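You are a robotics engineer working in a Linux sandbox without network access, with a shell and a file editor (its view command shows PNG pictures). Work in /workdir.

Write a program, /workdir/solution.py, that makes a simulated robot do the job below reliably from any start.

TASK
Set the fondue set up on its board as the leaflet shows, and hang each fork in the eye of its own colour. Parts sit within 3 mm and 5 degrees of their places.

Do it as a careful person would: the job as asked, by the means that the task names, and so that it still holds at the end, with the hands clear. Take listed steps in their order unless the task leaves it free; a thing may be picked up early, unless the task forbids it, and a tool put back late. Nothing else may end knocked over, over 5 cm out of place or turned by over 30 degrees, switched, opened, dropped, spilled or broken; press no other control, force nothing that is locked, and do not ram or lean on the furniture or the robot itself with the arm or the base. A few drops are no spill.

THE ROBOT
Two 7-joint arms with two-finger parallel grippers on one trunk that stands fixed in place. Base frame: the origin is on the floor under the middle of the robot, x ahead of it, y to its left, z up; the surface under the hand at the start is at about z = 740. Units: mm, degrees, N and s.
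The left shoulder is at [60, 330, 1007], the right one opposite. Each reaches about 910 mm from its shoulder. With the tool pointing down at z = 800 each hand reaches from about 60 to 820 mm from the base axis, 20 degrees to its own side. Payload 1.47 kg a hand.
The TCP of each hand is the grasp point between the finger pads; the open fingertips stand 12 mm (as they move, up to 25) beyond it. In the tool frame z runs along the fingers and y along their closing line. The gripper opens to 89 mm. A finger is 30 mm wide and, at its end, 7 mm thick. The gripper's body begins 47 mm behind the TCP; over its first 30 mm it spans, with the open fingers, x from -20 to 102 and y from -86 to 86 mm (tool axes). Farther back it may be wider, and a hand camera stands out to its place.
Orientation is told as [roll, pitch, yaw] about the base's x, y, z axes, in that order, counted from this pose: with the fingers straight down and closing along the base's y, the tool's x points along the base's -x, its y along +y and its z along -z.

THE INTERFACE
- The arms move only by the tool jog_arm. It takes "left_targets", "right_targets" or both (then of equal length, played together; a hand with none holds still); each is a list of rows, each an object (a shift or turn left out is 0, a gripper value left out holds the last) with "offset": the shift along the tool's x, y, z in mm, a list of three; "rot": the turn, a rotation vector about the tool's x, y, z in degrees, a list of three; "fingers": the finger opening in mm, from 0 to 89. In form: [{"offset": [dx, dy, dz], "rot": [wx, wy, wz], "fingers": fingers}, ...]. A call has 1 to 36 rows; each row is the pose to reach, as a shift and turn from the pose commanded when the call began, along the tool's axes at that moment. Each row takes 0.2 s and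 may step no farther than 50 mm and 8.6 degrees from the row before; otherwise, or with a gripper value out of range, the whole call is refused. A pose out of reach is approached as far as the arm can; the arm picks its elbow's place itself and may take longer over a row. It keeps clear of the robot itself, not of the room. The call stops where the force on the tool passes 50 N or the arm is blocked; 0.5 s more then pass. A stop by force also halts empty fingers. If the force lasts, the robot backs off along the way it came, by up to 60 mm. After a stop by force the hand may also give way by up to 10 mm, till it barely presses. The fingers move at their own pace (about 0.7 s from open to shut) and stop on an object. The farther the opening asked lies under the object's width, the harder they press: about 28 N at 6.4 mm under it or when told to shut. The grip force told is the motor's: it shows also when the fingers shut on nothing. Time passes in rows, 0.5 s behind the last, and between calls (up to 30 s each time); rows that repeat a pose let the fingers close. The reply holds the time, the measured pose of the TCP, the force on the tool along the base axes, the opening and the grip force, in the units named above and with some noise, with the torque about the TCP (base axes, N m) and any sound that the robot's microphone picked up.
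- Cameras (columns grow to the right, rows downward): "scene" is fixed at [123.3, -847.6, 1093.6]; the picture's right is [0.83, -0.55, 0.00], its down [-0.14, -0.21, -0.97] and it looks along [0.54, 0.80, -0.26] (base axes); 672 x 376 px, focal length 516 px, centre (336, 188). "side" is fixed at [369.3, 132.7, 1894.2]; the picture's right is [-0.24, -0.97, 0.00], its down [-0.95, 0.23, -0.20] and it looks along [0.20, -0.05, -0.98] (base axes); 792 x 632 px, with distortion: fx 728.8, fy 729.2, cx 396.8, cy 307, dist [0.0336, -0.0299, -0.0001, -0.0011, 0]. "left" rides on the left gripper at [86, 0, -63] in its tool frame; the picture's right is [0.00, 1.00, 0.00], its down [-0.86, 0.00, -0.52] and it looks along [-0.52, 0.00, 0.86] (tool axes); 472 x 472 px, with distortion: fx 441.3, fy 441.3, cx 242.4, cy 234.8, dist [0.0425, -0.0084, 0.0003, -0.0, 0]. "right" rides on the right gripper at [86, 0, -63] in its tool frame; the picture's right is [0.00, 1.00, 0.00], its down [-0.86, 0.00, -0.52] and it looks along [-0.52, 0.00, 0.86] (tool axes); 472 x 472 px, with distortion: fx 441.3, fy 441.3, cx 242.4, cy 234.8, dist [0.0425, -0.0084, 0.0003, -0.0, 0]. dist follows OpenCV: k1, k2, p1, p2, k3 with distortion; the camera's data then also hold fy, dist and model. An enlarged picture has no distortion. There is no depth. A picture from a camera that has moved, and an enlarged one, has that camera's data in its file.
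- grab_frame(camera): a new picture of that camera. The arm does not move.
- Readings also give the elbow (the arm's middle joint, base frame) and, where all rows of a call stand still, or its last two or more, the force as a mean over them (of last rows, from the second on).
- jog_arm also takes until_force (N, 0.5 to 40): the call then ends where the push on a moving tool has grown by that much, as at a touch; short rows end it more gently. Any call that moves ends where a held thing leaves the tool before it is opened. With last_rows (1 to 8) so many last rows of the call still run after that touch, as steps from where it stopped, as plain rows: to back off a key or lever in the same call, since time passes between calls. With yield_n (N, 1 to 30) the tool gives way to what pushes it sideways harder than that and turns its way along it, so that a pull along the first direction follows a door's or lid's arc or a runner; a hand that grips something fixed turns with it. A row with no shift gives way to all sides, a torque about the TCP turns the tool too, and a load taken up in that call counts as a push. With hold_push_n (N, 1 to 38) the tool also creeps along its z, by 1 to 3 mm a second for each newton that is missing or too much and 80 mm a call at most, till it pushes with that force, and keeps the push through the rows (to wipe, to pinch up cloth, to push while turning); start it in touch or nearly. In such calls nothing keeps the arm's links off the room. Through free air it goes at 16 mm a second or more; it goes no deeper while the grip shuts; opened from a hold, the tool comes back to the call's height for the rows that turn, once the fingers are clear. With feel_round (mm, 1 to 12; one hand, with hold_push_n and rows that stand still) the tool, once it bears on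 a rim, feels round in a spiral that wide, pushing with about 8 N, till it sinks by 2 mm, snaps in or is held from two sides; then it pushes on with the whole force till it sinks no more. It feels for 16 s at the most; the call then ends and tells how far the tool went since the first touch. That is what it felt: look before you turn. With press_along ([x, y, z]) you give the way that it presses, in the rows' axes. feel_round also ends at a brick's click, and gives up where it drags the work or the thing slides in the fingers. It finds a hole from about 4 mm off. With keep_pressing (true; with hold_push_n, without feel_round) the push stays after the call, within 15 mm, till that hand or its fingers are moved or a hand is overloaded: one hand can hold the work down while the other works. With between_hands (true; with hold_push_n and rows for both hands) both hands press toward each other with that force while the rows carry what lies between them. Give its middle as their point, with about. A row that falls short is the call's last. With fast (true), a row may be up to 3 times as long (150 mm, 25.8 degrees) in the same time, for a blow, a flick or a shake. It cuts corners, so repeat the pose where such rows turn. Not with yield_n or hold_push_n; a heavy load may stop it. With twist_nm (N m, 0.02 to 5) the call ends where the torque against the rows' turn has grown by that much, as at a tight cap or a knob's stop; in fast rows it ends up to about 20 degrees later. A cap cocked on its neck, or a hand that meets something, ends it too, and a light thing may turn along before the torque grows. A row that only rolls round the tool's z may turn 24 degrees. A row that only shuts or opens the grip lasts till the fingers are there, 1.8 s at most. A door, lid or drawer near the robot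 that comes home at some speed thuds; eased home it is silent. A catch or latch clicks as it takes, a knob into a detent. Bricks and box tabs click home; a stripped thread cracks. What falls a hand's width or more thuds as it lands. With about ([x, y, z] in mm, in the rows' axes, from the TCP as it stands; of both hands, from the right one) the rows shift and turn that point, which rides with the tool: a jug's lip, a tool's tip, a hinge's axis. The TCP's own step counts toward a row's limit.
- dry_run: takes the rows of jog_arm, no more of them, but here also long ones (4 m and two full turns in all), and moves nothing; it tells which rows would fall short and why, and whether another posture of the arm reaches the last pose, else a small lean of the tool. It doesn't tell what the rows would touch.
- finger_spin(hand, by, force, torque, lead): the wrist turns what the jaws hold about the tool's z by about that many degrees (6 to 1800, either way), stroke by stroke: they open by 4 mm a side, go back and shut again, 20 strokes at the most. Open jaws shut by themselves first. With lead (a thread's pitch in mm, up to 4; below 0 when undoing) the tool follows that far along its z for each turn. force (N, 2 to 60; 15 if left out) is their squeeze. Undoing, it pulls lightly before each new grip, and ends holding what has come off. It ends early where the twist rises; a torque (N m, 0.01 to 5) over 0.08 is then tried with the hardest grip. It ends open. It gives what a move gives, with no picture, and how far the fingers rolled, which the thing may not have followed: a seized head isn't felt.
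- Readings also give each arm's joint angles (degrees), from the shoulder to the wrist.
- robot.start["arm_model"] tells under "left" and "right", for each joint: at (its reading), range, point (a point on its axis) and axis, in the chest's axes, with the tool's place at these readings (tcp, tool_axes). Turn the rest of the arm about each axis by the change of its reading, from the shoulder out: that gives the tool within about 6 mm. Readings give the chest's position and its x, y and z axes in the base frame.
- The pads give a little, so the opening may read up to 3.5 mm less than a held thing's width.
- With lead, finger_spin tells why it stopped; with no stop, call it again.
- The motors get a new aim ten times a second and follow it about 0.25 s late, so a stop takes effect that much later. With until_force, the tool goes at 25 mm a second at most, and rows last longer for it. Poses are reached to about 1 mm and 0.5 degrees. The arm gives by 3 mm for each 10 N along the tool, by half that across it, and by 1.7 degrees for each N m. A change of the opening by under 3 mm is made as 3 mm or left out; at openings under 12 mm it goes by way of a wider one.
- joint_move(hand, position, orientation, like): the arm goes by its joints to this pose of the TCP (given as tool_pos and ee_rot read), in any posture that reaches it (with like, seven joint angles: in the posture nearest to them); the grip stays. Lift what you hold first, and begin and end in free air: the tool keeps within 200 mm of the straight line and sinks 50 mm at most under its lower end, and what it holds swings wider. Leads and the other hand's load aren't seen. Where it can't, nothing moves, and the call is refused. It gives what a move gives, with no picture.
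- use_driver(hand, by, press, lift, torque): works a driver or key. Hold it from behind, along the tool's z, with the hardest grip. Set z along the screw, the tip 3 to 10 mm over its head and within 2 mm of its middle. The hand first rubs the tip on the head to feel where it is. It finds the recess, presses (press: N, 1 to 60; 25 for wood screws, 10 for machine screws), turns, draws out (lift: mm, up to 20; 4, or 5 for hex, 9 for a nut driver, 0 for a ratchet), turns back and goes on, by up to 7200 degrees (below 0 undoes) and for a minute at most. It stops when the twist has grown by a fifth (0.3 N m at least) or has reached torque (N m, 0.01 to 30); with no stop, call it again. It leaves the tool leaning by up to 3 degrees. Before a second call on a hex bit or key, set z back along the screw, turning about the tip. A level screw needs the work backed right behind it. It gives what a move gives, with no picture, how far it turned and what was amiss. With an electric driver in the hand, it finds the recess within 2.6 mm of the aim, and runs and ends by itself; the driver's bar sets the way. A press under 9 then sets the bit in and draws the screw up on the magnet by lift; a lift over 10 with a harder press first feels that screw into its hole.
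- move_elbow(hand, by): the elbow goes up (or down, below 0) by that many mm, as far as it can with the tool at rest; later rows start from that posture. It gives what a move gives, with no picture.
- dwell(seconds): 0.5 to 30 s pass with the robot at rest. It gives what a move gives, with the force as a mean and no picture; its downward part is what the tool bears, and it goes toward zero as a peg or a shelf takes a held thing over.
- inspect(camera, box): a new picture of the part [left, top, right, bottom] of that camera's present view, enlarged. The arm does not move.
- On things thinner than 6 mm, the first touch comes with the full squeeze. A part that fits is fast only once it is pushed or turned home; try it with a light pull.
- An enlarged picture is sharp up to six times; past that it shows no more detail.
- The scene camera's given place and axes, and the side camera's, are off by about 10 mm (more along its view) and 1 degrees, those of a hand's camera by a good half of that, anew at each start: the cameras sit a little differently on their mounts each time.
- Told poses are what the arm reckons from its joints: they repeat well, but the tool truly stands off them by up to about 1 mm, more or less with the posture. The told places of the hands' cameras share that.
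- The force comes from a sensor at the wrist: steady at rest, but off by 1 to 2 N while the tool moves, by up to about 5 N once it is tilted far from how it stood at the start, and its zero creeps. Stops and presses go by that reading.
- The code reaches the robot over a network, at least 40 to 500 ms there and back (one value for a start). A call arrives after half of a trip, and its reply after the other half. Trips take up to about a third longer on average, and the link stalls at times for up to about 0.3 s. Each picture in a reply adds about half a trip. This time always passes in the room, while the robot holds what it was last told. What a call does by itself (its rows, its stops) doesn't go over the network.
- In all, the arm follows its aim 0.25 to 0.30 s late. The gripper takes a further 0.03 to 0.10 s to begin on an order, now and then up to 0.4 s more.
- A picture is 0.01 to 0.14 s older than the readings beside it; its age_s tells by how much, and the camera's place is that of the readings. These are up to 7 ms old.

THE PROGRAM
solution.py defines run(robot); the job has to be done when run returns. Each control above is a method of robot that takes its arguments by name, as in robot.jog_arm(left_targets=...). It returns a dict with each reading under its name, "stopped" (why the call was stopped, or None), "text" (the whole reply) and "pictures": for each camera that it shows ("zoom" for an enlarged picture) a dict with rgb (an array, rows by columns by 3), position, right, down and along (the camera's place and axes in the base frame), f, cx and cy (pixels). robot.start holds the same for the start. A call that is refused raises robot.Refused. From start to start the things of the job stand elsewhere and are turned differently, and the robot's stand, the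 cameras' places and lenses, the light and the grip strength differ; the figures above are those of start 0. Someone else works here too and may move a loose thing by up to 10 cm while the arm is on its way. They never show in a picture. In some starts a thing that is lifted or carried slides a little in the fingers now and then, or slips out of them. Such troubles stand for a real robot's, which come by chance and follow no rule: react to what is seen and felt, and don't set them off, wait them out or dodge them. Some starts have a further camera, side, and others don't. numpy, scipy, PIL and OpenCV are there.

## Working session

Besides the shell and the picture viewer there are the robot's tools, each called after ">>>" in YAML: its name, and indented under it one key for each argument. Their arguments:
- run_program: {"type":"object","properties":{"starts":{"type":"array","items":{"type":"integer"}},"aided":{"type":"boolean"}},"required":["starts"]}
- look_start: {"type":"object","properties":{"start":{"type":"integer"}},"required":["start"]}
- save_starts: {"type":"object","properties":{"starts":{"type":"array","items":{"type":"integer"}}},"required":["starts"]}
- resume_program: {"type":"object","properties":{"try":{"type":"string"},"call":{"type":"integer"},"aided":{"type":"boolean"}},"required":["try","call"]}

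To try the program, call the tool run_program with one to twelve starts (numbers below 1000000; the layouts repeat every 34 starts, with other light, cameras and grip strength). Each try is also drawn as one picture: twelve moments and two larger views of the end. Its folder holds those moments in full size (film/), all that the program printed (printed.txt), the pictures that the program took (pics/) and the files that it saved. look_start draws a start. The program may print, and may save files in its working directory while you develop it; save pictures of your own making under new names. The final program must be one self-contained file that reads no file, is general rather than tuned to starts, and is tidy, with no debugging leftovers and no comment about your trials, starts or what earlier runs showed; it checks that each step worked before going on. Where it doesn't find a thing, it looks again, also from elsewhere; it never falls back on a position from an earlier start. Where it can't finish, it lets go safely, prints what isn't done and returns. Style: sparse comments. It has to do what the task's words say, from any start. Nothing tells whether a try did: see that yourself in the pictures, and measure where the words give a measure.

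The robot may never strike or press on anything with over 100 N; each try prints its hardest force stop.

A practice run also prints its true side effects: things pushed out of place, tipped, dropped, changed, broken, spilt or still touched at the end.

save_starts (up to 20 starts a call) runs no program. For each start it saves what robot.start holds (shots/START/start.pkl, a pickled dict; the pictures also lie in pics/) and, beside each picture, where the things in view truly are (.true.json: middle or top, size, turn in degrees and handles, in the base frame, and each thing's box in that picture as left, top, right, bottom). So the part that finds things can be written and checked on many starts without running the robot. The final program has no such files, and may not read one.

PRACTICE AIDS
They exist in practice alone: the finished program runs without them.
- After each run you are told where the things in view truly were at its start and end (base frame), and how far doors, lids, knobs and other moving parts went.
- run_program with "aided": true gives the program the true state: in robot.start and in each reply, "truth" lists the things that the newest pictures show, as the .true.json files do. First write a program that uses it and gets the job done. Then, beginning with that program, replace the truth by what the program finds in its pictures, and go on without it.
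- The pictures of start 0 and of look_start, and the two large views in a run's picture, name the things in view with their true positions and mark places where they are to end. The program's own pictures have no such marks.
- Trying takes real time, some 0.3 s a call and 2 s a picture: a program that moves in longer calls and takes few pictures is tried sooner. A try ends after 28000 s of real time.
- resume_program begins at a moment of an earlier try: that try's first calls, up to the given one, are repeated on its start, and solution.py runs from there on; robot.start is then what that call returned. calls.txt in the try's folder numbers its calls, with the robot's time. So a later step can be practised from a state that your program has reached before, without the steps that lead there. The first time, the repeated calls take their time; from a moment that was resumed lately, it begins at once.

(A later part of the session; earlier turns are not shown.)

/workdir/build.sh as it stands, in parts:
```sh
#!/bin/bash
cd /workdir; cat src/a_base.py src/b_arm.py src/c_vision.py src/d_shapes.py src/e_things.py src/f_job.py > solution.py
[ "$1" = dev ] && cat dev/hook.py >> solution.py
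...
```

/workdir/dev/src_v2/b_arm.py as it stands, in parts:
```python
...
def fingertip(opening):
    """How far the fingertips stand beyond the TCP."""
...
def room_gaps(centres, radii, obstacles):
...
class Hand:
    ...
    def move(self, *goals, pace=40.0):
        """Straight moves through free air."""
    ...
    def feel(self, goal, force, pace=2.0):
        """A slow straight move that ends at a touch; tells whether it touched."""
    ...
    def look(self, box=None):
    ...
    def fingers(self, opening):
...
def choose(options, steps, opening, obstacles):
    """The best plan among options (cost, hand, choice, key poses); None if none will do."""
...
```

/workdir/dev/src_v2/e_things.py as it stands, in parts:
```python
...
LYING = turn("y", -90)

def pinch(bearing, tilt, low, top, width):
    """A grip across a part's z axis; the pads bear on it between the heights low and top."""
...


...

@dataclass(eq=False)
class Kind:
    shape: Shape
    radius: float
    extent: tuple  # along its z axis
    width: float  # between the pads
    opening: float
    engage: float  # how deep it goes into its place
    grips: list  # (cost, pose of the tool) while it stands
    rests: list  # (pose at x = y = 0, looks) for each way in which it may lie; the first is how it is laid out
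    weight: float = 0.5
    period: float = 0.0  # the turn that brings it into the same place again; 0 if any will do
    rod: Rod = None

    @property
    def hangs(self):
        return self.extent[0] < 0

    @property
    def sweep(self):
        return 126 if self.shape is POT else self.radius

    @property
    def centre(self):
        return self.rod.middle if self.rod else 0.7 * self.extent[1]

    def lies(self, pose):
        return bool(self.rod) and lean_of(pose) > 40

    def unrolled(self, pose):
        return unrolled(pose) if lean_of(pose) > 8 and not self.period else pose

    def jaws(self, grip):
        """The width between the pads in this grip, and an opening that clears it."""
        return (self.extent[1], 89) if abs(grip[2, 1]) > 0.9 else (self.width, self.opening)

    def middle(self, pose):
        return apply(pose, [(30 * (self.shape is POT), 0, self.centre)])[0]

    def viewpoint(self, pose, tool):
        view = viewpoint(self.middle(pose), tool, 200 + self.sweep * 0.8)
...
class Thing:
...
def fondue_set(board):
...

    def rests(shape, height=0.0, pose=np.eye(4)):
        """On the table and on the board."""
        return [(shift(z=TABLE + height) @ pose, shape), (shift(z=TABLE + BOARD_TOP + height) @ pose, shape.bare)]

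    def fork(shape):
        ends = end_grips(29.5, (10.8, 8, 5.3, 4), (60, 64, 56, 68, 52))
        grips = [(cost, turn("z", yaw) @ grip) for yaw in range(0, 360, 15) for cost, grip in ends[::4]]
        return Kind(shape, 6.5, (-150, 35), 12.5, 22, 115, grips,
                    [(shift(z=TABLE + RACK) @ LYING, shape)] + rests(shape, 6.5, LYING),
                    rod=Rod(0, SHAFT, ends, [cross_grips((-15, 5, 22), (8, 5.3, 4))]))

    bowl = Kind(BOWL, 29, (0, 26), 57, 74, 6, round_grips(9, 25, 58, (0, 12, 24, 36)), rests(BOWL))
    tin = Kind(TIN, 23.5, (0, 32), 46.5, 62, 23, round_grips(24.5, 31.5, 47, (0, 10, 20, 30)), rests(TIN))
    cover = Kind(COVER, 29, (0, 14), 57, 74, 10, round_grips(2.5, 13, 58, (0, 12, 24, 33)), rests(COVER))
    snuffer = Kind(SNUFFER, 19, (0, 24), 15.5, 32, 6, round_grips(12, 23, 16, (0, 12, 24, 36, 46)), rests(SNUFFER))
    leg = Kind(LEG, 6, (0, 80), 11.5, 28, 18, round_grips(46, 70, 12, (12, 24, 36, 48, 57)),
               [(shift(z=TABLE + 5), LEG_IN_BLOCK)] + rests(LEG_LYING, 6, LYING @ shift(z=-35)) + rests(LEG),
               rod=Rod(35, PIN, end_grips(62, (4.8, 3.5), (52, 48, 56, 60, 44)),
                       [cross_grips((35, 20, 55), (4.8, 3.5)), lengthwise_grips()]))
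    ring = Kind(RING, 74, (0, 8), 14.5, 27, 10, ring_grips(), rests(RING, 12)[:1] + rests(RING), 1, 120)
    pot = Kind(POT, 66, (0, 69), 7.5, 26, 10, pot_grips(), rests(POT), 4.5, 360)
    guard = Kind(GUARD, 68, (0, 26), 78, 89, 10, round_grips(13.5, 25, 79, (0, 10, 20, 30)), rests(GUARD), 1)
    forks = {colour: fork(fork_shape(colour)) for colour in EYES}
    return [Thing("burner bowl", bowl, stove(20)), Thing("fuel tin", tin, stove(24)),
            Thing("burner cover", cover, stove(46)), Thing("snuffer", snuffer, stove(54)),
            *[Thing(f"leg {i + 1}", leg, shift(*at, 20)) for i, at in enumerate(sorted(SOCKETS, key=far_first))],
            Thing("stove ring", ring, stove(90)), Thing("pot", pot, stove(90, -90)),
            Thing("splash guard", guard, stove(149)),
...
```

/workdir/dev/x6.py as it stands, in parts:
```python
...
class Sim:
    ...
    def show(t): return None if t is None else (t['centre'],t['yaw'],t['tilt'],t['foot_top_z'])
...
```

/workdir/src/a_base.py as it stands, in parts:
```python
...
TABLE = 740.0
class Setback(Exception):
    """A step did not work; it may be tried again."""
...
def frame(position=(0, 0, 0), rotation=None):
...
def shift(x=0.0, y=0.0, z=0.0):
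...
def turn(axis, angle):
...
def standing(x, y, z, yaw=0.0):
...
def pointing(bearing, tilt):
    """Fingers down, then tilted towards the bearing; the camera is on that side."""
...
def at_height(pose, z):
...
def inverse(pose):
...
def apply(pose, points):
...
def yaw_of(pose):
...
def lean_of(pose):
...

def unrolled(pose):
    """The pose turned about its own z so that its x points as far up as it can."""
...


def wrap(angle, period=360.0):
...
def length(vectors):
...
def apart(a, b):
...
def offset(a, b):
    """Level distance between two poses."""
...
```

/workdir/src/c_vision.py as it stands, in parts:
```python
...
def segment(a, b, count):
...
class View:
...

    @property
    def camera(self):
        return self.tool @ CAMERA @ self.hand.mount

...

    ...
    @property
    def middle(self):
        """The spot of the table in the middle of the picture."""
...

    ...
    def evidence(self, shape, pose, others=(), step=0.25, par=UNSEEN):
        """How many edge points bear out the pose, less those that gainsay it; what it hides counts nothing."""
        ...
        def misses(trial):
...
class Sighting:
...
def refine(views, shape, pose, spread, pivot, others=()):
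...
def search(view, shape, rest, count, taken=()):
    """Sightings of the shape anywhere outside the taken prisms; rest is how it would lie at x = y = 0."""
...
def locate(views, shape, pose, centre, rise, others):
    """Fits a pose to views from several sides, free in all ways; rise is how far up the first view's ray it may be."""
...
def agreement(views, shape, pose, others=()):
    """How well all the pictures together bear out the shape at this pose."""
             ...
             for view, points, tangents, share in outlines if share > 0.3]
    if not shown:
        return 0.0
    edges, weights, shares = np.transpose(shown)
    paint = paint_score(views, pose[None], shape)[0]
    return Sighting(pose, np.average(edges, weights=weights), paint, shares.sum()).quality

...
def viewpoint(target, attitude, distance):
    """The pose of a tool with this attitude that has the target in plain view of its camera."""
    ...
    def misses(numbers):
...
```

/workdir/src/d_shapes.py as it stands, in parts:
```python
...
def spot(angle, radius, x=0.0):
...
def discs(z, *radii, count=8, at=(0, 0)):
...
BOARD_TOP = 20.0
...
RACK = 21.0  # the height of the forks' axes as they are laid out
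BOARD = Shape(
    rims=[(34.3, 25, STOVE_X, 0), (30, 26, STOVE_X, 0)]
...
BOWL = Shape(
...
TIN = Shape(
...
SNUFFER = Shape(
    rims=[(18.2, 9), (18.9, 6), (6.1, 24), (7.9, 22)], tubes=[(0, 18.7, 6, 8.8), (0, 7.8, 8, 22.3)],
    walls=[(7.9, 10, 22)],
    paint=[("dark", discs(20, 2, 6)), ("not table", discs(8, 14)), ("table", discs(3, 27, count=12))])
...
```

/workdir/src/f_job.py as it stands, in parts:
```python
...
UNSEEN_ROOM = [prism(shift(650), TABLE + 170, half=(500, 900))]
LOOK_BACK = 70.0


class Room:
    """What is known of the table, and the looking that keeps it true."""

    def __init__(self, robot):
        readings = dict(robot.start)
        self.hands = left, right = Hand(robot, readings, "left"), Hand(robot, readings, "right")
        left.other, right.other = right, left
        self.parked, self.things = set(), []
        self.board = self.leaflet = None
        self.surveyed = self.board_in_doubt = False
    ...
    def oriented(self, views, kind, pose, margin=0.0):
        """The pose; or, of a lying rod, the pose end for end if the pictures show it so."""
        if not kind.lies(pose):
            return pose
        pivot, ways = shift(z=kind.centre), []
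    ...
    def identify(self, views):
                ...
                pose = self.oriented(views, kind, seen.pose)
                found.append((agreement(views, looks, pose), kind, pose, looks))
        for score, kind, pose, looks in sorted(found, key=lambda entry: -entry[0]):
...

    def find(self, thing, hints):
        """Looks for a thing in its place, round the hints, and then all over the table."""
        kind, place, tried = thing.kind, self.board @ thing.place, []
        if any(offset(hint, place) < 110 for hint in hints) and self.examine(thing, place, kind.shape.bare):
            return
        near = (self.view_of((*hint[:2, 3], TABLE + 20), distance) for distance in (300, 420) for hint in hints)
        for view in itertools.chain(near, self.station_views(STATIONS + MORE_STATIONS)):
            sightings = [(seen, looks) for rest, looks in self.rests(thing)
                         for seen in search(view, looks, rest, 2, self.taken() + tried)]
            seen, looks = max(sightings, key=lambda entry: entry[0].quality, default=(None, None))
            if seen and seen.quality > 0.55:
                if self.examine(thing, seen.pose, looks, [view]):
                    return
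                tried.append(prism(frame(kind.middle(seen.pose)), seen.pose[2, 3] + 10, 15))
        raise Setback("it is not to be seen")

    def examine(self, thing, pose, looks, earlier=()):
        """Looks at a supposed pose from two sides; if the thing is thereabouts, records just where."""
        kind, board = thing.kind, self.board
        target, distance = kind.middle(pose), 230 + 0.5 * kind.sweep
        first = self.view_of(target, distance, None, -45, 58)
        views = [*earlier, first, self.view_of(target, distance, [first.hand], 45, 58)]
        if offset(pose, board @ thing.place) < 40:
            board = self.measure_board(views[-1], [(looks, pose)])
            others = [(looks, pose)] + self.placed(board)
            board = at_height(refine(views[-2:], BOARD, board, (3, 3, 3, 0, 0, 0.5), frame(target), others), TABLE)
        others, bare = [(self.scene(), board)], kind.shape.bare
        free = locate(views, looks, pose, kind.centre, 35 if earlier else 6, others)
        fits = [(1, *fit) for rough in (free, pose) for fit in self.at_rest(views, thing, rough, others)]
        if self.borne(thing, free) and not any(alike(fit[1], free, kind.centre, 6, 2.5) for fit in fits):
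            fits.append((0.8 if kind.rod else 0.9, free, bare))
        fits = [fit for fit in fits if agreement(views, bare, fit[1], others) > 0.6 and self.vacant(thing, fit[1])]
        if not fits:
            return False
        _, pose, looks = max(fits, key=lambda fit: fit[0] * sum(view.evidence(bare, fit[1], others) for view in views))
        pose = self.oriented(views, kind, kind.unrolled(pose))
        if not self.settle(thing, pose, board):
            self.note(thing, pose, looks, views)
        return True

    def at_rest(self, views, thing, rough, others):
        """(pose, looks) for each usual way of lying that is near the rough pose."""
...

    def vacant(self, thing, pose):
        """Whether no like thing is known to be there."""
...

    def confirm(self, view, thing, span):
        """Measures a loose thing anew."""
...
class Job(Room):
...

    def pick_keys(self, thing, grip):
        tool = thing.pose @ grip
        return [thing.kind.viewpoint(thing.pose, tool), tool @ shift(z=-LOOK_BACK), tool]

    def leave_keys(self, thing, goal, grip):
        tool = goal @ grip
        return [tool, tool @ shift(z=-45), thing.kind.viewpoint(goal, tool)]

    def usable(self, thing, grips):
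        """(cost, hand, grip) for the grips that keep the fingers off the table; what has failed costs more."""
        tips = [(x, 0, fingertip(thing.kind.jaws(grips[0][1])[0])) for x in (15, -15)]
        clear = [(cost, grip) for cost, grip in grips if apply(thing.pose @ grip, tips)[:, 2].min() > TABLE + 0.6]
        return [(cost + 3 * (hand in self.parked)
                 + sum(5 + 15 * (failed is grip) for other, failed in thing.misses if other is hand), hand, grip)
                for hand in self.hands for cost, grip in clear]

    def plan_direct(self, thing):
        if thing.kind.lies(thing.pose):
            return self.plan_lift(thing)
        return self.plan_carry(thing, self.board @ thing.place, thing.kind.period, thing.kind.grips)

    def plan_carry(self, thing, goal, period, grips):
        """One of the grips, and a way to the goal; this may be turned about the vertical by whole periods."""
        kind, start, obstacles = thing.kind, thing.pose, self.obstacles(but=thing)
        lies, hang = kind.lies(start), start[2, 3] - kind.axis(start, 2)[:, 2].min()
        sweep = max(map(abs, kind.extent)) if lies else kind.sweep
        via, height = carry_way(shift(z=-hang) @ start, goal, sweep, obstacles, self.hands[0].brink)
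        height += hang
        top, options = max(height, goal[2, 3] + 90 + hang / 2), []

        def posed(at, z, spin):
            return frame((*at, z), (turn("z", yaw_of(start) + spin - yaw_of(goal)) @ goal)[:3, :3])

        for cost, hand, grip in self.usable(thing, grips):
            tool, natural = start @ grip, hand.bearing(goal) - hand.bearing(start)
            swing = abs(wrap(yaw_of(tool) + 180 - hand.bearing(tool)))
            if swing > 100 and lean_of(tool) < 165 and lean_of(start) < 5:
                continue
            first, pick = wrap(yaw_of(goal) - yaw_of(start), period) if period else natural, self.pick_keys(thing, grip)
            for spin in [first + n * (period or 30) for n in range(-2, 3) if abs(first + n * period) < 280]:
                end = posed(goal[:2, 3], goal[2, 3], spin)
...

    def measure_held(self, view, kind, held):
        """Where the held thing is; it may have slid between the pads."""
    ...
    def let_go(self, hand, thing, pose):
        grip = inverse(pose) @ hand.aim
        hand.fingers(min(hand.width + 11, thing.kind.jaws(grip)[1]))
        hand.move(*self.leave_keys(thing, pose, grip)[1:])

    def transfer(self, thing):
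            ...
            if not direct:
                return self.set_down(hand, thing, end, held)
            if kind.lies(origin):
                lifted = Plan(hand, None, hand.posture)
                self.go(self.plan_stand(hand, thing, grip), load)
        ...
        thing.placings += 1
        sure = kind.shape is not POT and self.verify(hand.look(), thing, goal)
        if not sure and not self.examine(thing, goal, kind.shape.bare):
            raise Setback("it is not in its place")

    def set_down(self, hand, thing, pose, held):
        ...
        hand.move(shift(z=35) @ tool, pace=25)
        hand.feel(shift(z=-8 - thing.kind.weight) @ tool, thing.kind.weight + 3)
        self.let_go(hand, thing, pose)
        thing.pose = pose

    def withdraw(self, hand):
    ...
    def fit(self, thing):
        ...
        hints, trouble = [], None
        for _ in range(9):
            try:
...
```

```bash
cd /workdir; python - <<'EOF'
p='src/d_shapes.py'; s=open(p).read()
s=s.replace('''    rims=[(18.2, 9), (18.9, 6), (6.1, 24), (7.9, 22)], tubes=[(0, 18.7, 6, 8.8), (0, 7.8, 8, 22.3)],
    walls=[(7.9, 10, 22)],''','''    rims=[(18.2, 9), (18.9, 6), (6.1, 24), (7.9, 22), (12, 0)], walls=[(7.9, 10, 22), (12, 0.5, 5.5)],
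    tubes=[(0, 18.7, 5.8, 8.8), (0, 7.8, 8, 22.3), (0, 11.9, 0, 6.5)],''')
open(p,'w').write(s)

p='src/e_things.py'; s=open(p).read()
a=s.index('def pinch('); b=s.index('@dataclass(eq=False)\nclass Kind')
s=s[:a]+'''@dataclass(eq=False)
class Grip:
    cost: float
    pose: np.ndarray  # of the tool, in the thing's frame
    width: float  # between the pads
    opening: float  # that clears the thing


def pinch(bearing, tilt, low, top, width):
    """The tool's pose across a part's z axis; the pads bear on it between the heights low and top."""
    angle = np.radians(tilt)
    back = np.clip(0.4 * (top - low) / np.tan(max(angle, 0.01)), 7, 15 * np.cos(angle))
    return turn("z", bearing) @ shift(-back, 0, low) @ pointing(0, tilt) @ shift(15, 0, -fingertip(width))


def round_grips(low, top, width, opening, tilts):
    return [Grip(0.35 * tilt, pinch(bearing, tilt, low, top, width), width, opening)
            for bearing in range(-180, 180, 15) for tilt in tilts]


def ring_grips():
    depths = [(0, -9, 0), (4, -9, 12), (9, -9, 24), (8, 0.8, 0)]
    return [Grip(cost, turn("z", lug + angle) @ shift(46.2) @ pinch(bearing, tilt, low, 7, 15), 14.5, 27)
            for lug in (90, 210, 330) for angle in (45, 60, 75) for bearing in (90, -90) for cost, low, tilt in depths]


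def pot_grips():
    rim = shift(63.5, 0, 68) @ turn("y", 10)
    return [Grip(0.45 * abs(tilt - 12) + 0.03 * abs(angle - 180) + 8 * (-100 < wrap(angle) * np.sign(bearing) < 0),
                 turn("z", angle) @ rim @ pinch(bearing, tilt, -24 - tilt / 5, 0, 6), 7.5, 26)
            for angle in range(45, 316, 15) for bearing in (90, -90) for tilt in (0, 15, 30)]


def end_grips(height, width, opening, depths, tilts):
    """Grips on a rod that lies with its x axis up; the camera looks along it, past its upper end."""
    return [Grip(abs(tilt - tilts[0]) + 2 * (depths[0] - depth),
                 shift(-depth, 0, height) @ pointing(180, tilt) @ shift(-15, 0, -fingertip(width)), width, opening)
            for tilt in tilts for depth in depths]


def cross_grips(heights, width, opening, depths):
    """Grips from above on a lying rod."""
    return [Grip(0.3 * tilt + 3 * i + 2 * (depths[0] - depth),
                 shift(z=height) @ inverse(LYING) @ pinch(bearing, tilt, -depth, 6, width), width, opening)
            for i, height in enumerate(heights) for depth in depths for bearing in (0, 180) for tilt in (0, 15, 30, 45)]


def lengthwise_grips():
    """Grips on the two ends of a lying leg, for when it has rolled against something or out of easy reach."""
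    rises = [(tilt, back, back * np.tan(np.radians(tilt))) for tilt in (0, 8, 14, 20, 28, 38, 50, 58)
             for back in range(0, 28, 3) if back < 30 * np.cos(np.radians(tilt)) - 1]
    return [Grip(6 + 0.1 * tilt + 0.6 * rise ** 2 + 0.3 * abs(back - 15) * (tilt < 10) + 8 * (back == 0),
                 shift(z=40) @ inverse(LYING) @ turn("z", side) @ shift(-back, 0, -5) @ pointing(0, tilt)
                 @ shift(15, 0, -fingertip(80)), 80, 89)
            for side in (90, -90) for tilt, back, rise in rises if rise < 6.2]


def waist_grips(height, width):
    """Grips on a round part that lies over; they close on its level diameter, about which it is then righted."""
    return [Grip(0.4 * abs(aside) + 1.5 * (8 - depth),
                 shift(z=height) @ pointing(bearing, tilt) @ shift(aside, 0, depth - fingertip(width)), width, width + 16)
            for bearing in (0, 180) for tilt in range(-180, 180, 10) for depth in (8, 4) for aside in (0, 9, -9)]


def rests(shape, height=0.0, pose=np.eye(4)):
    """(pose at x = y = 0, looks) on the table and on the board."""
    return [(shift(z=TABLE + height) @ pose, shape), (shift(z=TABLE + BOARD_TOP + height) @ pose, shape.bare)]


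def tipped_rests(shape, colour, radius, centre, heights):
    """The rests of a round part that lies over; for each lean, its centre is at the given height."""
    found = []
    for lean, height in heights.items():
        pose = turn("y", -lean) @ shift(z=-centre)
        inner, outer = (apply(inverse(pose), discs(0, r, count=12)) for r in (0.5 * radius, 1.3 * radius + 8))
        paint = [("not table", inner), (colour, inner), ("table", outer)]
        found += rests(replace(shape, paint=paint, reach=radius * (lean < 180)), height, pose)
    return found


@dataclass
class Rod:
    """What more there is to a long thing, which is stood up in the hand if it lies."""

    tail: Shape  # tells one end from the other
    end_grips: list


'''+s[b:]
a=s.index('@dataclass(eq=False)\nclass Kind'); b=s.index('    @property\n    def hangs')
s=s[:a]+'''@dataclass(eq=False)
class Kind:
    shape: Shape
    radius: float
    extent: tuple  # along its z axis
    centre: float  # the height on its axis about which it is sought
    engage: float  # how deep it goes into its place
    grips: list  # while it stands
    rests: list  # the ways in which it may lie; the first is how it is laid out
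    lying_grips: list = ()  # families of grips in which it can be moved while it lies over
    weight: float = 0.5
    period: float = 0.0  # the turn that brings it into the same place again; 0 if any will do
    rod: Rod = None

'''+s[b:]
a=s.index('    @property\n    def centre'); b=s.index('    def middle(self')
s=s[:a]+'''    def depth(self, pose):
        """How far it reaches below its origin."""
        return self.radius * np.sin(np.radians(lean_of(pose))) - min(np.multiply(self.extent, pose[2, 2]))

    def unrolled(self, pose):
        """The pose in the turn about its own axis that the grips reckon with, if that turn does not show."""
        if self.period or lean_of(pose) < 8:
            return pose
        return unrolled(pose) if lean_of(pose) < 172 else pose @ turn("z", yaw_of(pose))

'''+s[b:]
a=s.index('    def rests(shape, height=0.0, pose=np.eye(4)):\n        """On the table'); b=s.index('    forks = {colour: fork(')
s=s[:a]+'''    def fork(shape):
        ends = end_grips(29.5, 12.5, 22, (10.8, 8, 5.3, 4), (60, 64, 56, 68, 52))
        grips = [replace(grip, pose=turn("z", yaw) @ grip.pose) for yaw in range(0, 360, 15) for grip in ends[::4]]
        return Kind(shape, 6.5, (-150, 35), 0, 115, grips, rests(shape, RACK, LYING)[:1] + rests(shape, 6.5, LYING),
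                    [cross_grips((-15, 5, 22), 12.5, 22, (8, 5.3, 4))], rod=Rod(SHAFT, ends))

    bowl = Kind(BOWL, 29, (0, 26), 18, 6, round_grips(9, 25, 57.5, 74, (0, 12, 24, 36)),
                rests(BOWL) + tipped_rests(BOWL, "wood", 29, 18, {90: 29, 180: 8}), [waist_grips(13, 57.5)])
    tin = Kind(TIN, 23.5, (0, 32), 22, 23, round_grips(24.5, 31.5, 46.5, 62, (0, 10, 20, 30)),
               rests(TIN) + tipped_rests(TIN, "not wood", 23.5, 22, {90: 23.5, 180: 10}), [waist_grips(16, 46.5)])
    cover = Kind(COVER, 29, (0, 14), 10, 10, round_grips(2.5, 13, 57.5, 74, (0, 12, 24, 33)),
                 rests(COVER) + tipped_rests(COVER, "wood", 29, 10, {90: 29, 180: 4}), [waist_grips(7, 57.5)])
    snuffer = Kind(SNUFFER, 19, (0, 24), 11, 6, round_grips(12, 23, 15.5, 32, (0, 12, 24, 36, 46)),
                   rests(SNUFFER) + tipped_rests(SNUFFER, "not wood", 19, 11, {129: 13.1, 180: 13}),
                   [waist_grips(7.5, 37.5)])
    leg = Kind(LEG, 6, (0, 80), 35, 18, round_grips(46, 70, 11.5, 28, (12, 24, 36, 48, 57)),
               rests(LEG_IN_BLOCK, 5)[:1] + rests(LEG_LYING, 6, LYING @ shift(z=-35)) + rests(LEG),
               [cross_grips((35, 20, 55), 11.5, 28, (4.8, 3.5)), lengthwise_grips()],
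               rod=Rod(PIN, end_grips(62, 11.5, 28, (4.8, 3.5), (52, 48, 56, 60, 44))))
    ring = Kind(RING, 74, (0, 8), 6, 10, ring_grips(), rests(RING, 12)[:1] + rests(RING), weight=1, period=120)
    pot = Kind(POT, 66, (0, 69), 48, 10, pot_grips(), rests(POT), weight=4.5, period=360)
    guard = Kind(GUARD, 68, (0, 26), 18, 10, round_grips(13.5, 25, 78.5, 89, (0, 10, 20, 30)), rests(GUARD), weight=1)
'''+s[b:]
open(p,'w').write(s)

p='src/a_base.py'; s=open(p).read()
s=s.replace('''def unrolled(pose):''','''def lies(pose):
    return lean_of(pose) > 40


def unrolled(pose):''')
open(p,'w').write(s)

p='src/c_vision.py'; s=open(p).read()
s=s.replace('''    if not shown:
        return 0.0
''','''    if not shown:
        return Sighting(pose, 0.0, 0.0, 0.0)
''').replace("paint, shares.sum()).quality","paint, shares.sum())")
open(p,'w').write(s)

p='src/f_job.py'; s=open(p).read()
def rep(a,b,n=1):
    global s
    assert s.count(a)>=1,a
    s=s.replace(a,b)
rep("        if not kind.lies(pose):\n            return pose","        if not (kind.rod and lies(pose)):\n            return pose")
rep("agreement(views, looks, pose), kind","agreement(views, looks, pose).quality, kind")
a=s.index('    def find(self, thing, hints):'); b=s.index('    def at_rest(')
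s=s[:a]+'''    def find(self, thing, hints):
        """Looks for a thing until there is no doubt; if doubt remains, the likeliest finding is taken."""
        best = None
        for finding in filter(None, self.findings(thing, hints)):
            if best is None or finding.seen.edges > best.seen.edges:
                best = finding
            if best.seen.edges > SURE:
                break
        if best is None:
            raise Setback("it is not to be seen")
        if not self.settle(thing, best.seen.pose, best.board):
            self.note(thing, best.seen.pose, best.looks, best.views)

    def findings(self, thing, hints):
        """Examines the thing's place, what may be it round the hints, and then what may be it all over the table."""
        kind, place, tried = thing.kind, self.board @ thing.place, []
        if any(offset(hint, place) < 110 for hint in hints):
            yield self.examine(thing, turned_like(place, hints[-1], kind.period), kind.shape.bare)
        near = (self.view_of((*hint[:2, 3], TABLE + 20), distance) for distance in (300, 420) for hint in hints)
        for view in itertools.chain(near, self.station_views(STATIONS + MORE_STATIONS)):
            sightings = [(seen, looks) for rest, looks in self.rests(thing)
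                         for seen in search(view, looks, rest, 2, self.taken())]
            for seen, looks in sorted(sightings, key=lambda entry: -entry[0].quality)[:4]:
                fresh = all(length(kind.middle(seen.pose) - middle)  > 20 for middle in tried)
                if fresh and seen.quality > 0.55 and seen.edges > 0.35 and self.possible(thing, seen.pose):
                    tried.append(kind.middle(seen.pose))
                    yield self.examine(thing, seen.pose, looks, [view])

    def examine(self, thing, pose, looks, earlier=()):
        """Looks at a supposed pose from two sides; gives a finding if the thing may be thereabouts."""
        kind, board = thing.kind, self.board
        target, distance = kind.middle(pose), 230 + 0.5 * kind.sweep
        first = self.view_of(target, distance, None, -45, 58)
        views = [*earlier, first, self.view_of(target, distance, [first.hand], 45, 58)]
        if offset(pose, board @ thing.place) < 40:
            board = self.measure_board(views[-1], [(looks, pose)])
            others = [(looks, pose)] + self.placed(board)
            board = at_height(refine(views[-2:], BOARD, board, (3, 3, 3, 0, 0, 0.5), frame(target), others), TABLE)
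        others, bare = [(self.scene(), board)], kind.shape.bare
        free = locate(views, looks, pose, kind.centre, 35 if earlier else 6, others)
        fits = [(1, *fit) for rough in (free, pose) for fit in self.at_rest(views, thing, rough, others)]
        if self.borne(thing, free) and not any(alike(fit[1], free, kind.centre, 6, 2.5) for fit in fits):
            fits.append((0.8 if kind.rod else 0.9, free, looks.bare))
        fits = [(weight * sum(view.evidence(bare, fit, others) for view in views), agreement(views, own, fit, others), own)
                for weight, fit, own in fits if self.possible(thing, fit)]
        fits = [fit for fit in fits if fit[1].quality > 0.6]
        if not fits:
            return None
        _, seen, looks = max(fits, key=lambda fit: fit[0])
        return Finding(replace(seen, pose=self.oriented(views, kind, kind.unrolled(seen.pose))), looks, board, views)

'''+s[b:]
a=s.index('    def vacant(self'); b=s.index('    def confirm(')
s=s[:a]+'''    def possible(self, thing, pose):
        """Whether the pose is over the table, not in the board, and not that of a like thing."""
        middle, axis = thing.kind.middle(pose), thing.kind.axis(pose, 12)
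        if middle[0] < self.hands[0].brink or room_gaps(axis + (0, 0, 5), 0, self.fixtures()[:1]).min() <= 0:
            return False
        return not any(other is not thing and other.kind is thing.kind and self.pose_of(other) is not None
                       and length(thing.kind.middle(self.pose_of(other)) - middle) < 10 for other in self.things)

'''+s[b:]
rep('''LOOK_BACK = 70.0

''','''LOOK_BACK = 70.0
SURE = 0.6  # edges that agree as well as this are the thing's own


@dataclass
class Finding:
    seen: Sighting
    looks: Shape
    board: np.ndarray
    views: list

''')
a=s.index('    def pick_keys('); b=s.index('    def measure_held(')
s=s[:a]+'''    def pick_keys(self, thing, grip):
        tool = thing.pose @ grip.pose
        return [thing.kind.viewpoint(thing.pose, tool), tool @ shift(z=-LOOK_BACK), tool]

    def leave_keys(self, thing, goal, tool):
        return [tool, tool @ shift(z=-45), thing.kind.viewpoint(goal, tool)]

    def usable(self, thing, grips):
        """(cost, hand, grip) for the grips that keep the fingers off the table; what has failed costs more."""
        return [(grip.cost + 3 * (hand in self.parked)
                 + sum(5 + 15 * (failed is grip) for other, failed in thing.misses if other is hand), hand, grip)
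                for hand in self.hands for grip in grips if grip.clears(thing.pose)]

    def plan_direct(self, thing):
        if not lies(thing.pose):
            return self.plan_carry(thing, self.board @ thing.place, thing.kind.period, thing.kind.grips)
        return self.plan_lift(thing) if thing.kind.rod else None

    def plan_carry(self, thing, goal, period, grips):
        """One of the grips, and a way to the goal; this may be turned about the vertical by whole periods."""
        kind, start, obstacles = thing.kind, thing.pose, self.obstacles(but=thing)
        hang, sweep = kind.depth(start), max(kind.sweep, lies(start) * np.abs(kind.extent).max())
        via, height = carry_way(shift(z=-hang) @ start, goal, sweep, obstacles, self.hands[0].brink)
        height += hang
        top, options = max(height, goal[2, 3] + 90 + hang / 2), []

        def posed(at, z, spin):
            return frame((*at, z), (turn("z", yaw_of(start) + spin - yaw_of(goal)) @ goal)[:3, :3])

        for cost, hand, grip in self.usable(thing, grips):
            tool, natural = start @ grip.pose, hand.bearing(goal) - hand.bearing(start)
            swing = abs(wrap(yaw_of(tool) + 180 - hand.bearing(tool)))
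            if (swing > 100 and lean_of(tool) < 165 and lean_of(start) < 5) or not grip.clears(goal):
                continue
            first, pick = wrap(yaw_of(goal) - yaw_of(start), period) if period else natural, self.pick_keys(thing, grip)
            for spin in [first + n * (period or 30) for n in range(-2, 3) if abs(first + n * period) < 280]:
                end = posed(goal[:2, 3], goal[2, 3], spin)
                way = [at_height(start, height), posed(via[:2], top, spin / 2), at_height(end, top)]
                keys = pick + [pose @ grip.pose for pose in way] + self.leave_keys(thing, end, end @ grip.pose)
                options.append((cost + 0.04 * swing + 0.03 * abs(spin - natural), hand, (grip, way, end), keys))
        return choose(options, [2, 3, 2, 5, 5, 4, 2, 2], grips[0].opening, obstacles)

    def plan_lift(self, thing):
        """A grip on a lying rod, for a hand that can also stand it in its place."""
        grips, options = thing.kind.rod.end_grips, []
        for (cost, hand, grip), outwards in itertools.product(self.usable(thing, grips), (0, -70, 90)):
            raised = shift(*spot(hand.bearing(thing.pose), outwards), 170) @ thing.pose
            way = [shift(z=50) @ thing.pose, raised]
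            keys = self.pick_keys(thing, grip) + [pose @ grip.pose for pose in way]
            risk = max(0, hand.brink + 90 - raised[0, 3]) / 5 + abs(outwards) / 40
            options.append((cost + risk, hand, (grip, way, None), keys))
        while options:
            plan = choose(options, [2, 3, 2, 4], grips[0].opening, self.obstacles(but=thing))
            if plan is None or self.plan_stand(plan.hand, thing, plan.choice[0]):
                return plan
            options = [option for option in options if option[1] is not plan.hand]
        return None

    def plan_stand(self, hand, thing, grip):
        """A side from which to bring the thing, upright, over its place."""
        place, obstacles, options = self.board @ thing.place, self.obstacles(but=thing), []
        for swing in range(-105, 106, 15):
            goal = standing(*place[:3, 3], hand.bearing(place) + swing + 180)
            above = shift(z=thing.kind.engage + 10) @ goal
            before = above @ shift(120, 0, 30)
            tips = segment(*[apply(pose, [(0, 0, thing.kind.extent[0])])[0] for pose in (before, above)], 20)
            if room_gaps(tips, 0, obstacles).min() > 8:
                keys = [before @ grip.pose, above @ grip.pose] + self.leave_keys(thing, goal, goal @ grip.pose)
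                options.append((0.1 * abs(swing), hand, None, keys))
        return choose(options, [3, 5, 2, 2], grip.opening, obstacles)

    def free_spots(self, thing, lean):
        """Some poses on the table, with this lean, that are clear of everything; the handiest come first."""
        kind, obstacles, spots = thing.kind, self.obstacles(but=thing), []
        for x, y in itertools.product(range(400, 700, 30), range(-540, 541, 30)):
            goal = shift(x, y, TABLE + kind.depth(turn("y", lean))) @ turn("y", -lean)
            free = room_gaps(kind.axis(goal, 8) * (1, 1, 0), kind.sweep, obstacles).min()
            if free > (40 if lean else 25) and x > self.hands[0].brink + 100:
                spots.append((np.hypot(x - 530, abs(y) - 330) + 0.3 * offset(goal, thing.pose), goal))
        return [goal for _, goal in sorted(spots, key=lambda entry: entry[0])[:32:4]]

    def plan_stopover(self, thing):
        """A way to a spot from which the thing can go on. A tipped part is righted as far as a hand can turn it."""
        kind, lean = thing.kind, lean_of(thing.pose)
        families, stages = [kind.grips], [(0, 0)]
        if lies(thing.pose):
            families, stages = kind.lying_grips, [(90, 360)]
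            if not kind.rod:
                stages = [(to, 90) for to in (0, 20, 40, 90) if 45 < lean - to < 112] + [(lean, 360)]
        for to, period in stages:
            for goal in self.free_spots(thing, to):
                plans = [self.plan_carry(thing, goal, period, grips) for grips in families]
                plan = max(filter(None, plans), key=lambda plan: plan.score, default=None)
                if plan and ((to and not kind.rod) or self.plan_direct(replace(thing, pose=plan.choice[2], misses=[]))):
                    return plan
        raise Setback("no hand can take it to its place")

    def pick(self, plan, thing):
        """Takes the thing; gives its pose in the tool's frame."""
        hand, grip, planned = plan.hand, plan.choice[0], thing.pose
        thing.misses.append((hand, grip))
        self.go(plan)
        hand.width = grip.width
        hand.fingers(grip.opening)
        for step, span in enumerate((12, 5)):
            hand.move(self.pick_keys(thing, grip)[step])
            self.confirm(hand.look(), thing, span)
        if offset(thing.pose, planned) > 9:
            raise Setback("it has been moved")
        tool = thing.pose @ grip.pose
        hand.move(tool @ shift(z=-42))
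        if hand.feel(tool, 5, 4) and apart(hand.pose, tool)[0] > 6:
            raise Setback(f"the fingers met something {apart(hand.pose, tool)[0]:.0f} mm short of it")
        hand.fingers(0)
        if not hand.holds:
            raise Setback(f"the fingers closed to {hand.gap:.0f} mm")
        thing.misses.pop()
        held = inverse(hand.pose) @ thing.pose
        return shift(y=inverse(grip.pose)[1, 3] - held[1, 3]) @ held

'''+s[b:]
rep('''        grip = inverse(pose) @ hand.aim
        hand.fingers(min(hand.width + 11, thing.kind.jaws(grip)[1]))
        hand.move(*self.leave_keys(thing, pose, grip)[1:])''','''        hand.fingers(hand.width + 10)
        hand.move(*self.leave_keys(thing, pose, hand.aim)[1:])''')
rep('''                return self.set_down(hand, thing, end, held)
            if kind.lies(origin):''','''                self.set_down(hand, thing, end, held)
                return self.find(thing, [end])
            if lies(origin):''')
rep('''        sure = kind.shape is not POT and self.verify(hand.look(), thing, goal)
        if not sure and not self.examine(thing, goal, kind.shape.bare):
            raise Setback("it is not in its place")
''','''        if kind.shape is POT or not self.verify(hand.look(), thing, goal):
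            self.find(thing, [goal])
''')
rep('''-8 - thing.kind.weight''','''-14 - thing.kind.weight''')
rep('''        self.let_go(hand, thing, pose)
        thing.pose = pose
''','''        self.let_go(hand, thing, pose)
''')
rep("for _ in range(9):","for _ in range(14):")
open(p,'w').write(s)
p='src/e_things.py'; s=open(p).read()
rep('''    opening: float  # that clears the thing
''','''    opening: float  # that clears the thing

    def clears(self, pose):
        """Whether the fingers are above the table when the thing has this pose."""
        tips = [(x, 0, fingertip(self.width)) for x in (15, -15)]
        return apply(pose @ self.pose, tips)[:, 2].min() > TABLE + 0.6
''')
open(p,'w').write(s)
EOF
./build.sh; cat dev/t7.py dev/t8.py
```

```text
from vt import *
from kin1 import layout
from w1 import tname
import pickle
class Rb: pass
def make(i):
    r=Rb(); r.start=pickle.load(open(f'/workdir/shots/{i}/start.pkl','rb')); J=Job(r); D=layout(i); J.board=tpose(D['fondue board'][0]); J.things=fondue_set(J.board); J.surveyed=True
    # leaflet from the fixed cameras
    vs=[]
    for c in ('side','scene'):
        if c in r.start['pictures']:
            h=FH('x'); h.gap=89; p=r.start['pictures'][c]; R=np.transpose([p[k] for k in('right','down','along')]); h.pose=frame(p['position'],Rotation.from_matrix(R).as_matrix())@inverse(CAMERA)
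            v=View(p,h); v.maps[h.mount.tobytes()]=np.full((400,400),1e4,np.float32); u=v.project(apply(J.board,[(x,y,0) for x in range(-350,200,20) for y in(-130,-150,-170,-200)])); m=np.median(sample(v.rgb,u),0); h.balance=np.float32(np.array([.86,1,.72])*m[1]/m); vs.append(v)
    J.find_leaflet(vs[:1])
    F={c:tpose(D[c+' fondue fork'][0]) for c in EYES if c+' fondue fork' in D}; F['purple']=between(F['red'],F['green'],[.5])[0]
    legs=[tpose(t) for t in D['stove leg']]
    J.surveyed=False
    J.hands[0].brink=J.hands[1].brink=BR.get(i,282)
    for t in J.things:
        t.looks=t.kind.rests[0][1]
        t.pose=F[t.name.split()[0]] if 'fork' in t.name else legs.pop() if 'leg' in t.name else tpose(D[tname(t.name)][0])
        if 'ring' in t.name: t.holder=[prism(t.pose,TABLE+12,half=(58,19))]
        else: J.note(t,t.pose,t.looks,[])
    J.surveyed=True
    return J
BR={}
if __name__=='__main__':
  for i in eval(sys.argv[1]):
    J=make(i); out=[]; t0=time.time()
    for t in J.things:
        k=t.kind; n=t.name.split()[0 if k.hangs else -1][:3]
        p=J.plan_direct(t)
        if p is None:
            try:
                p=J.plan_stopover(t); t.pose=p.choice[2]; n+='(STOP %s%.0f)'%(p.hand.name[0],p.margin); p=J.plan_direct(t)
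            except Setback: n+='(NOSTOP)'
        if k.lies(t.pose):
            q=p and J.plan_stand(p.hand,t,p.choice[0])
            out.append(n+(':NONE' if p is None else ':%s%.0f,%.0f'%(p.hand.name[0],p.margin,q.margin)))
        else:
            out.append(n+(':NONE' if p is None else ':%s%.0f/%.0f'%(p.hand.name[0],180-lean_of(p.choice[0]),p.margin)))
        t.pose=None; t.sits=t.place
    print(i,' '.join(out),'%.0fs'%(time.time()-t0),flush=True)
# can a lying leg be taken, over a grid of places?
from t7 import *
def setup(i,upto):
    J=make(i)
    for t in J.things:
        if t.name==upto: return J,t
        t.pose=None; t.sits=t.place
def can(J,t):
    if J.plan_direct(t): return 'D'
    try: p=J.plan_stopover(t)
    except Setback: return '-'
    return 'E' if t.kind.jaws(p.choice[0])[1]==89 else 'c'
if __name__=='__main__':
  for i in eval(sys.argv[1]):
    J,t=setup(i,'leg 2'); t.looks=LEG_LYING; out=[]; t0=time.time(); lie=shift(z=6)@LYING@shift(z=-40)
    print(i,'leaflet',J.leaflet[:2,3],'board',J.board[:2,3])
    for gap in (7,10,14):
        row=''
        for y in (-160,-80,0,80,160): t.pose=J.leaflet@shift(-gap,y)@turn('z',90)@lie; row+=can(J,t)
        print('  leaflet gap',gap,row,flush=True)
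    for gap in (6.5,10):
        row=''
        for at,yaw in [((x,85+gap),0) for x in(-200,-100,0)]+[((x,-85-gap),0) for x in(-200,-100,0)]+[((55+gap,0),90),((-255-gap,0),90)]: t.pose=J.board@shift(*at)@turn('z',yaw)@lie; row+=can(J,t)
        print('  board gap',gap,row,'%.0fs'%(time.time()-t0),flush=True)
```

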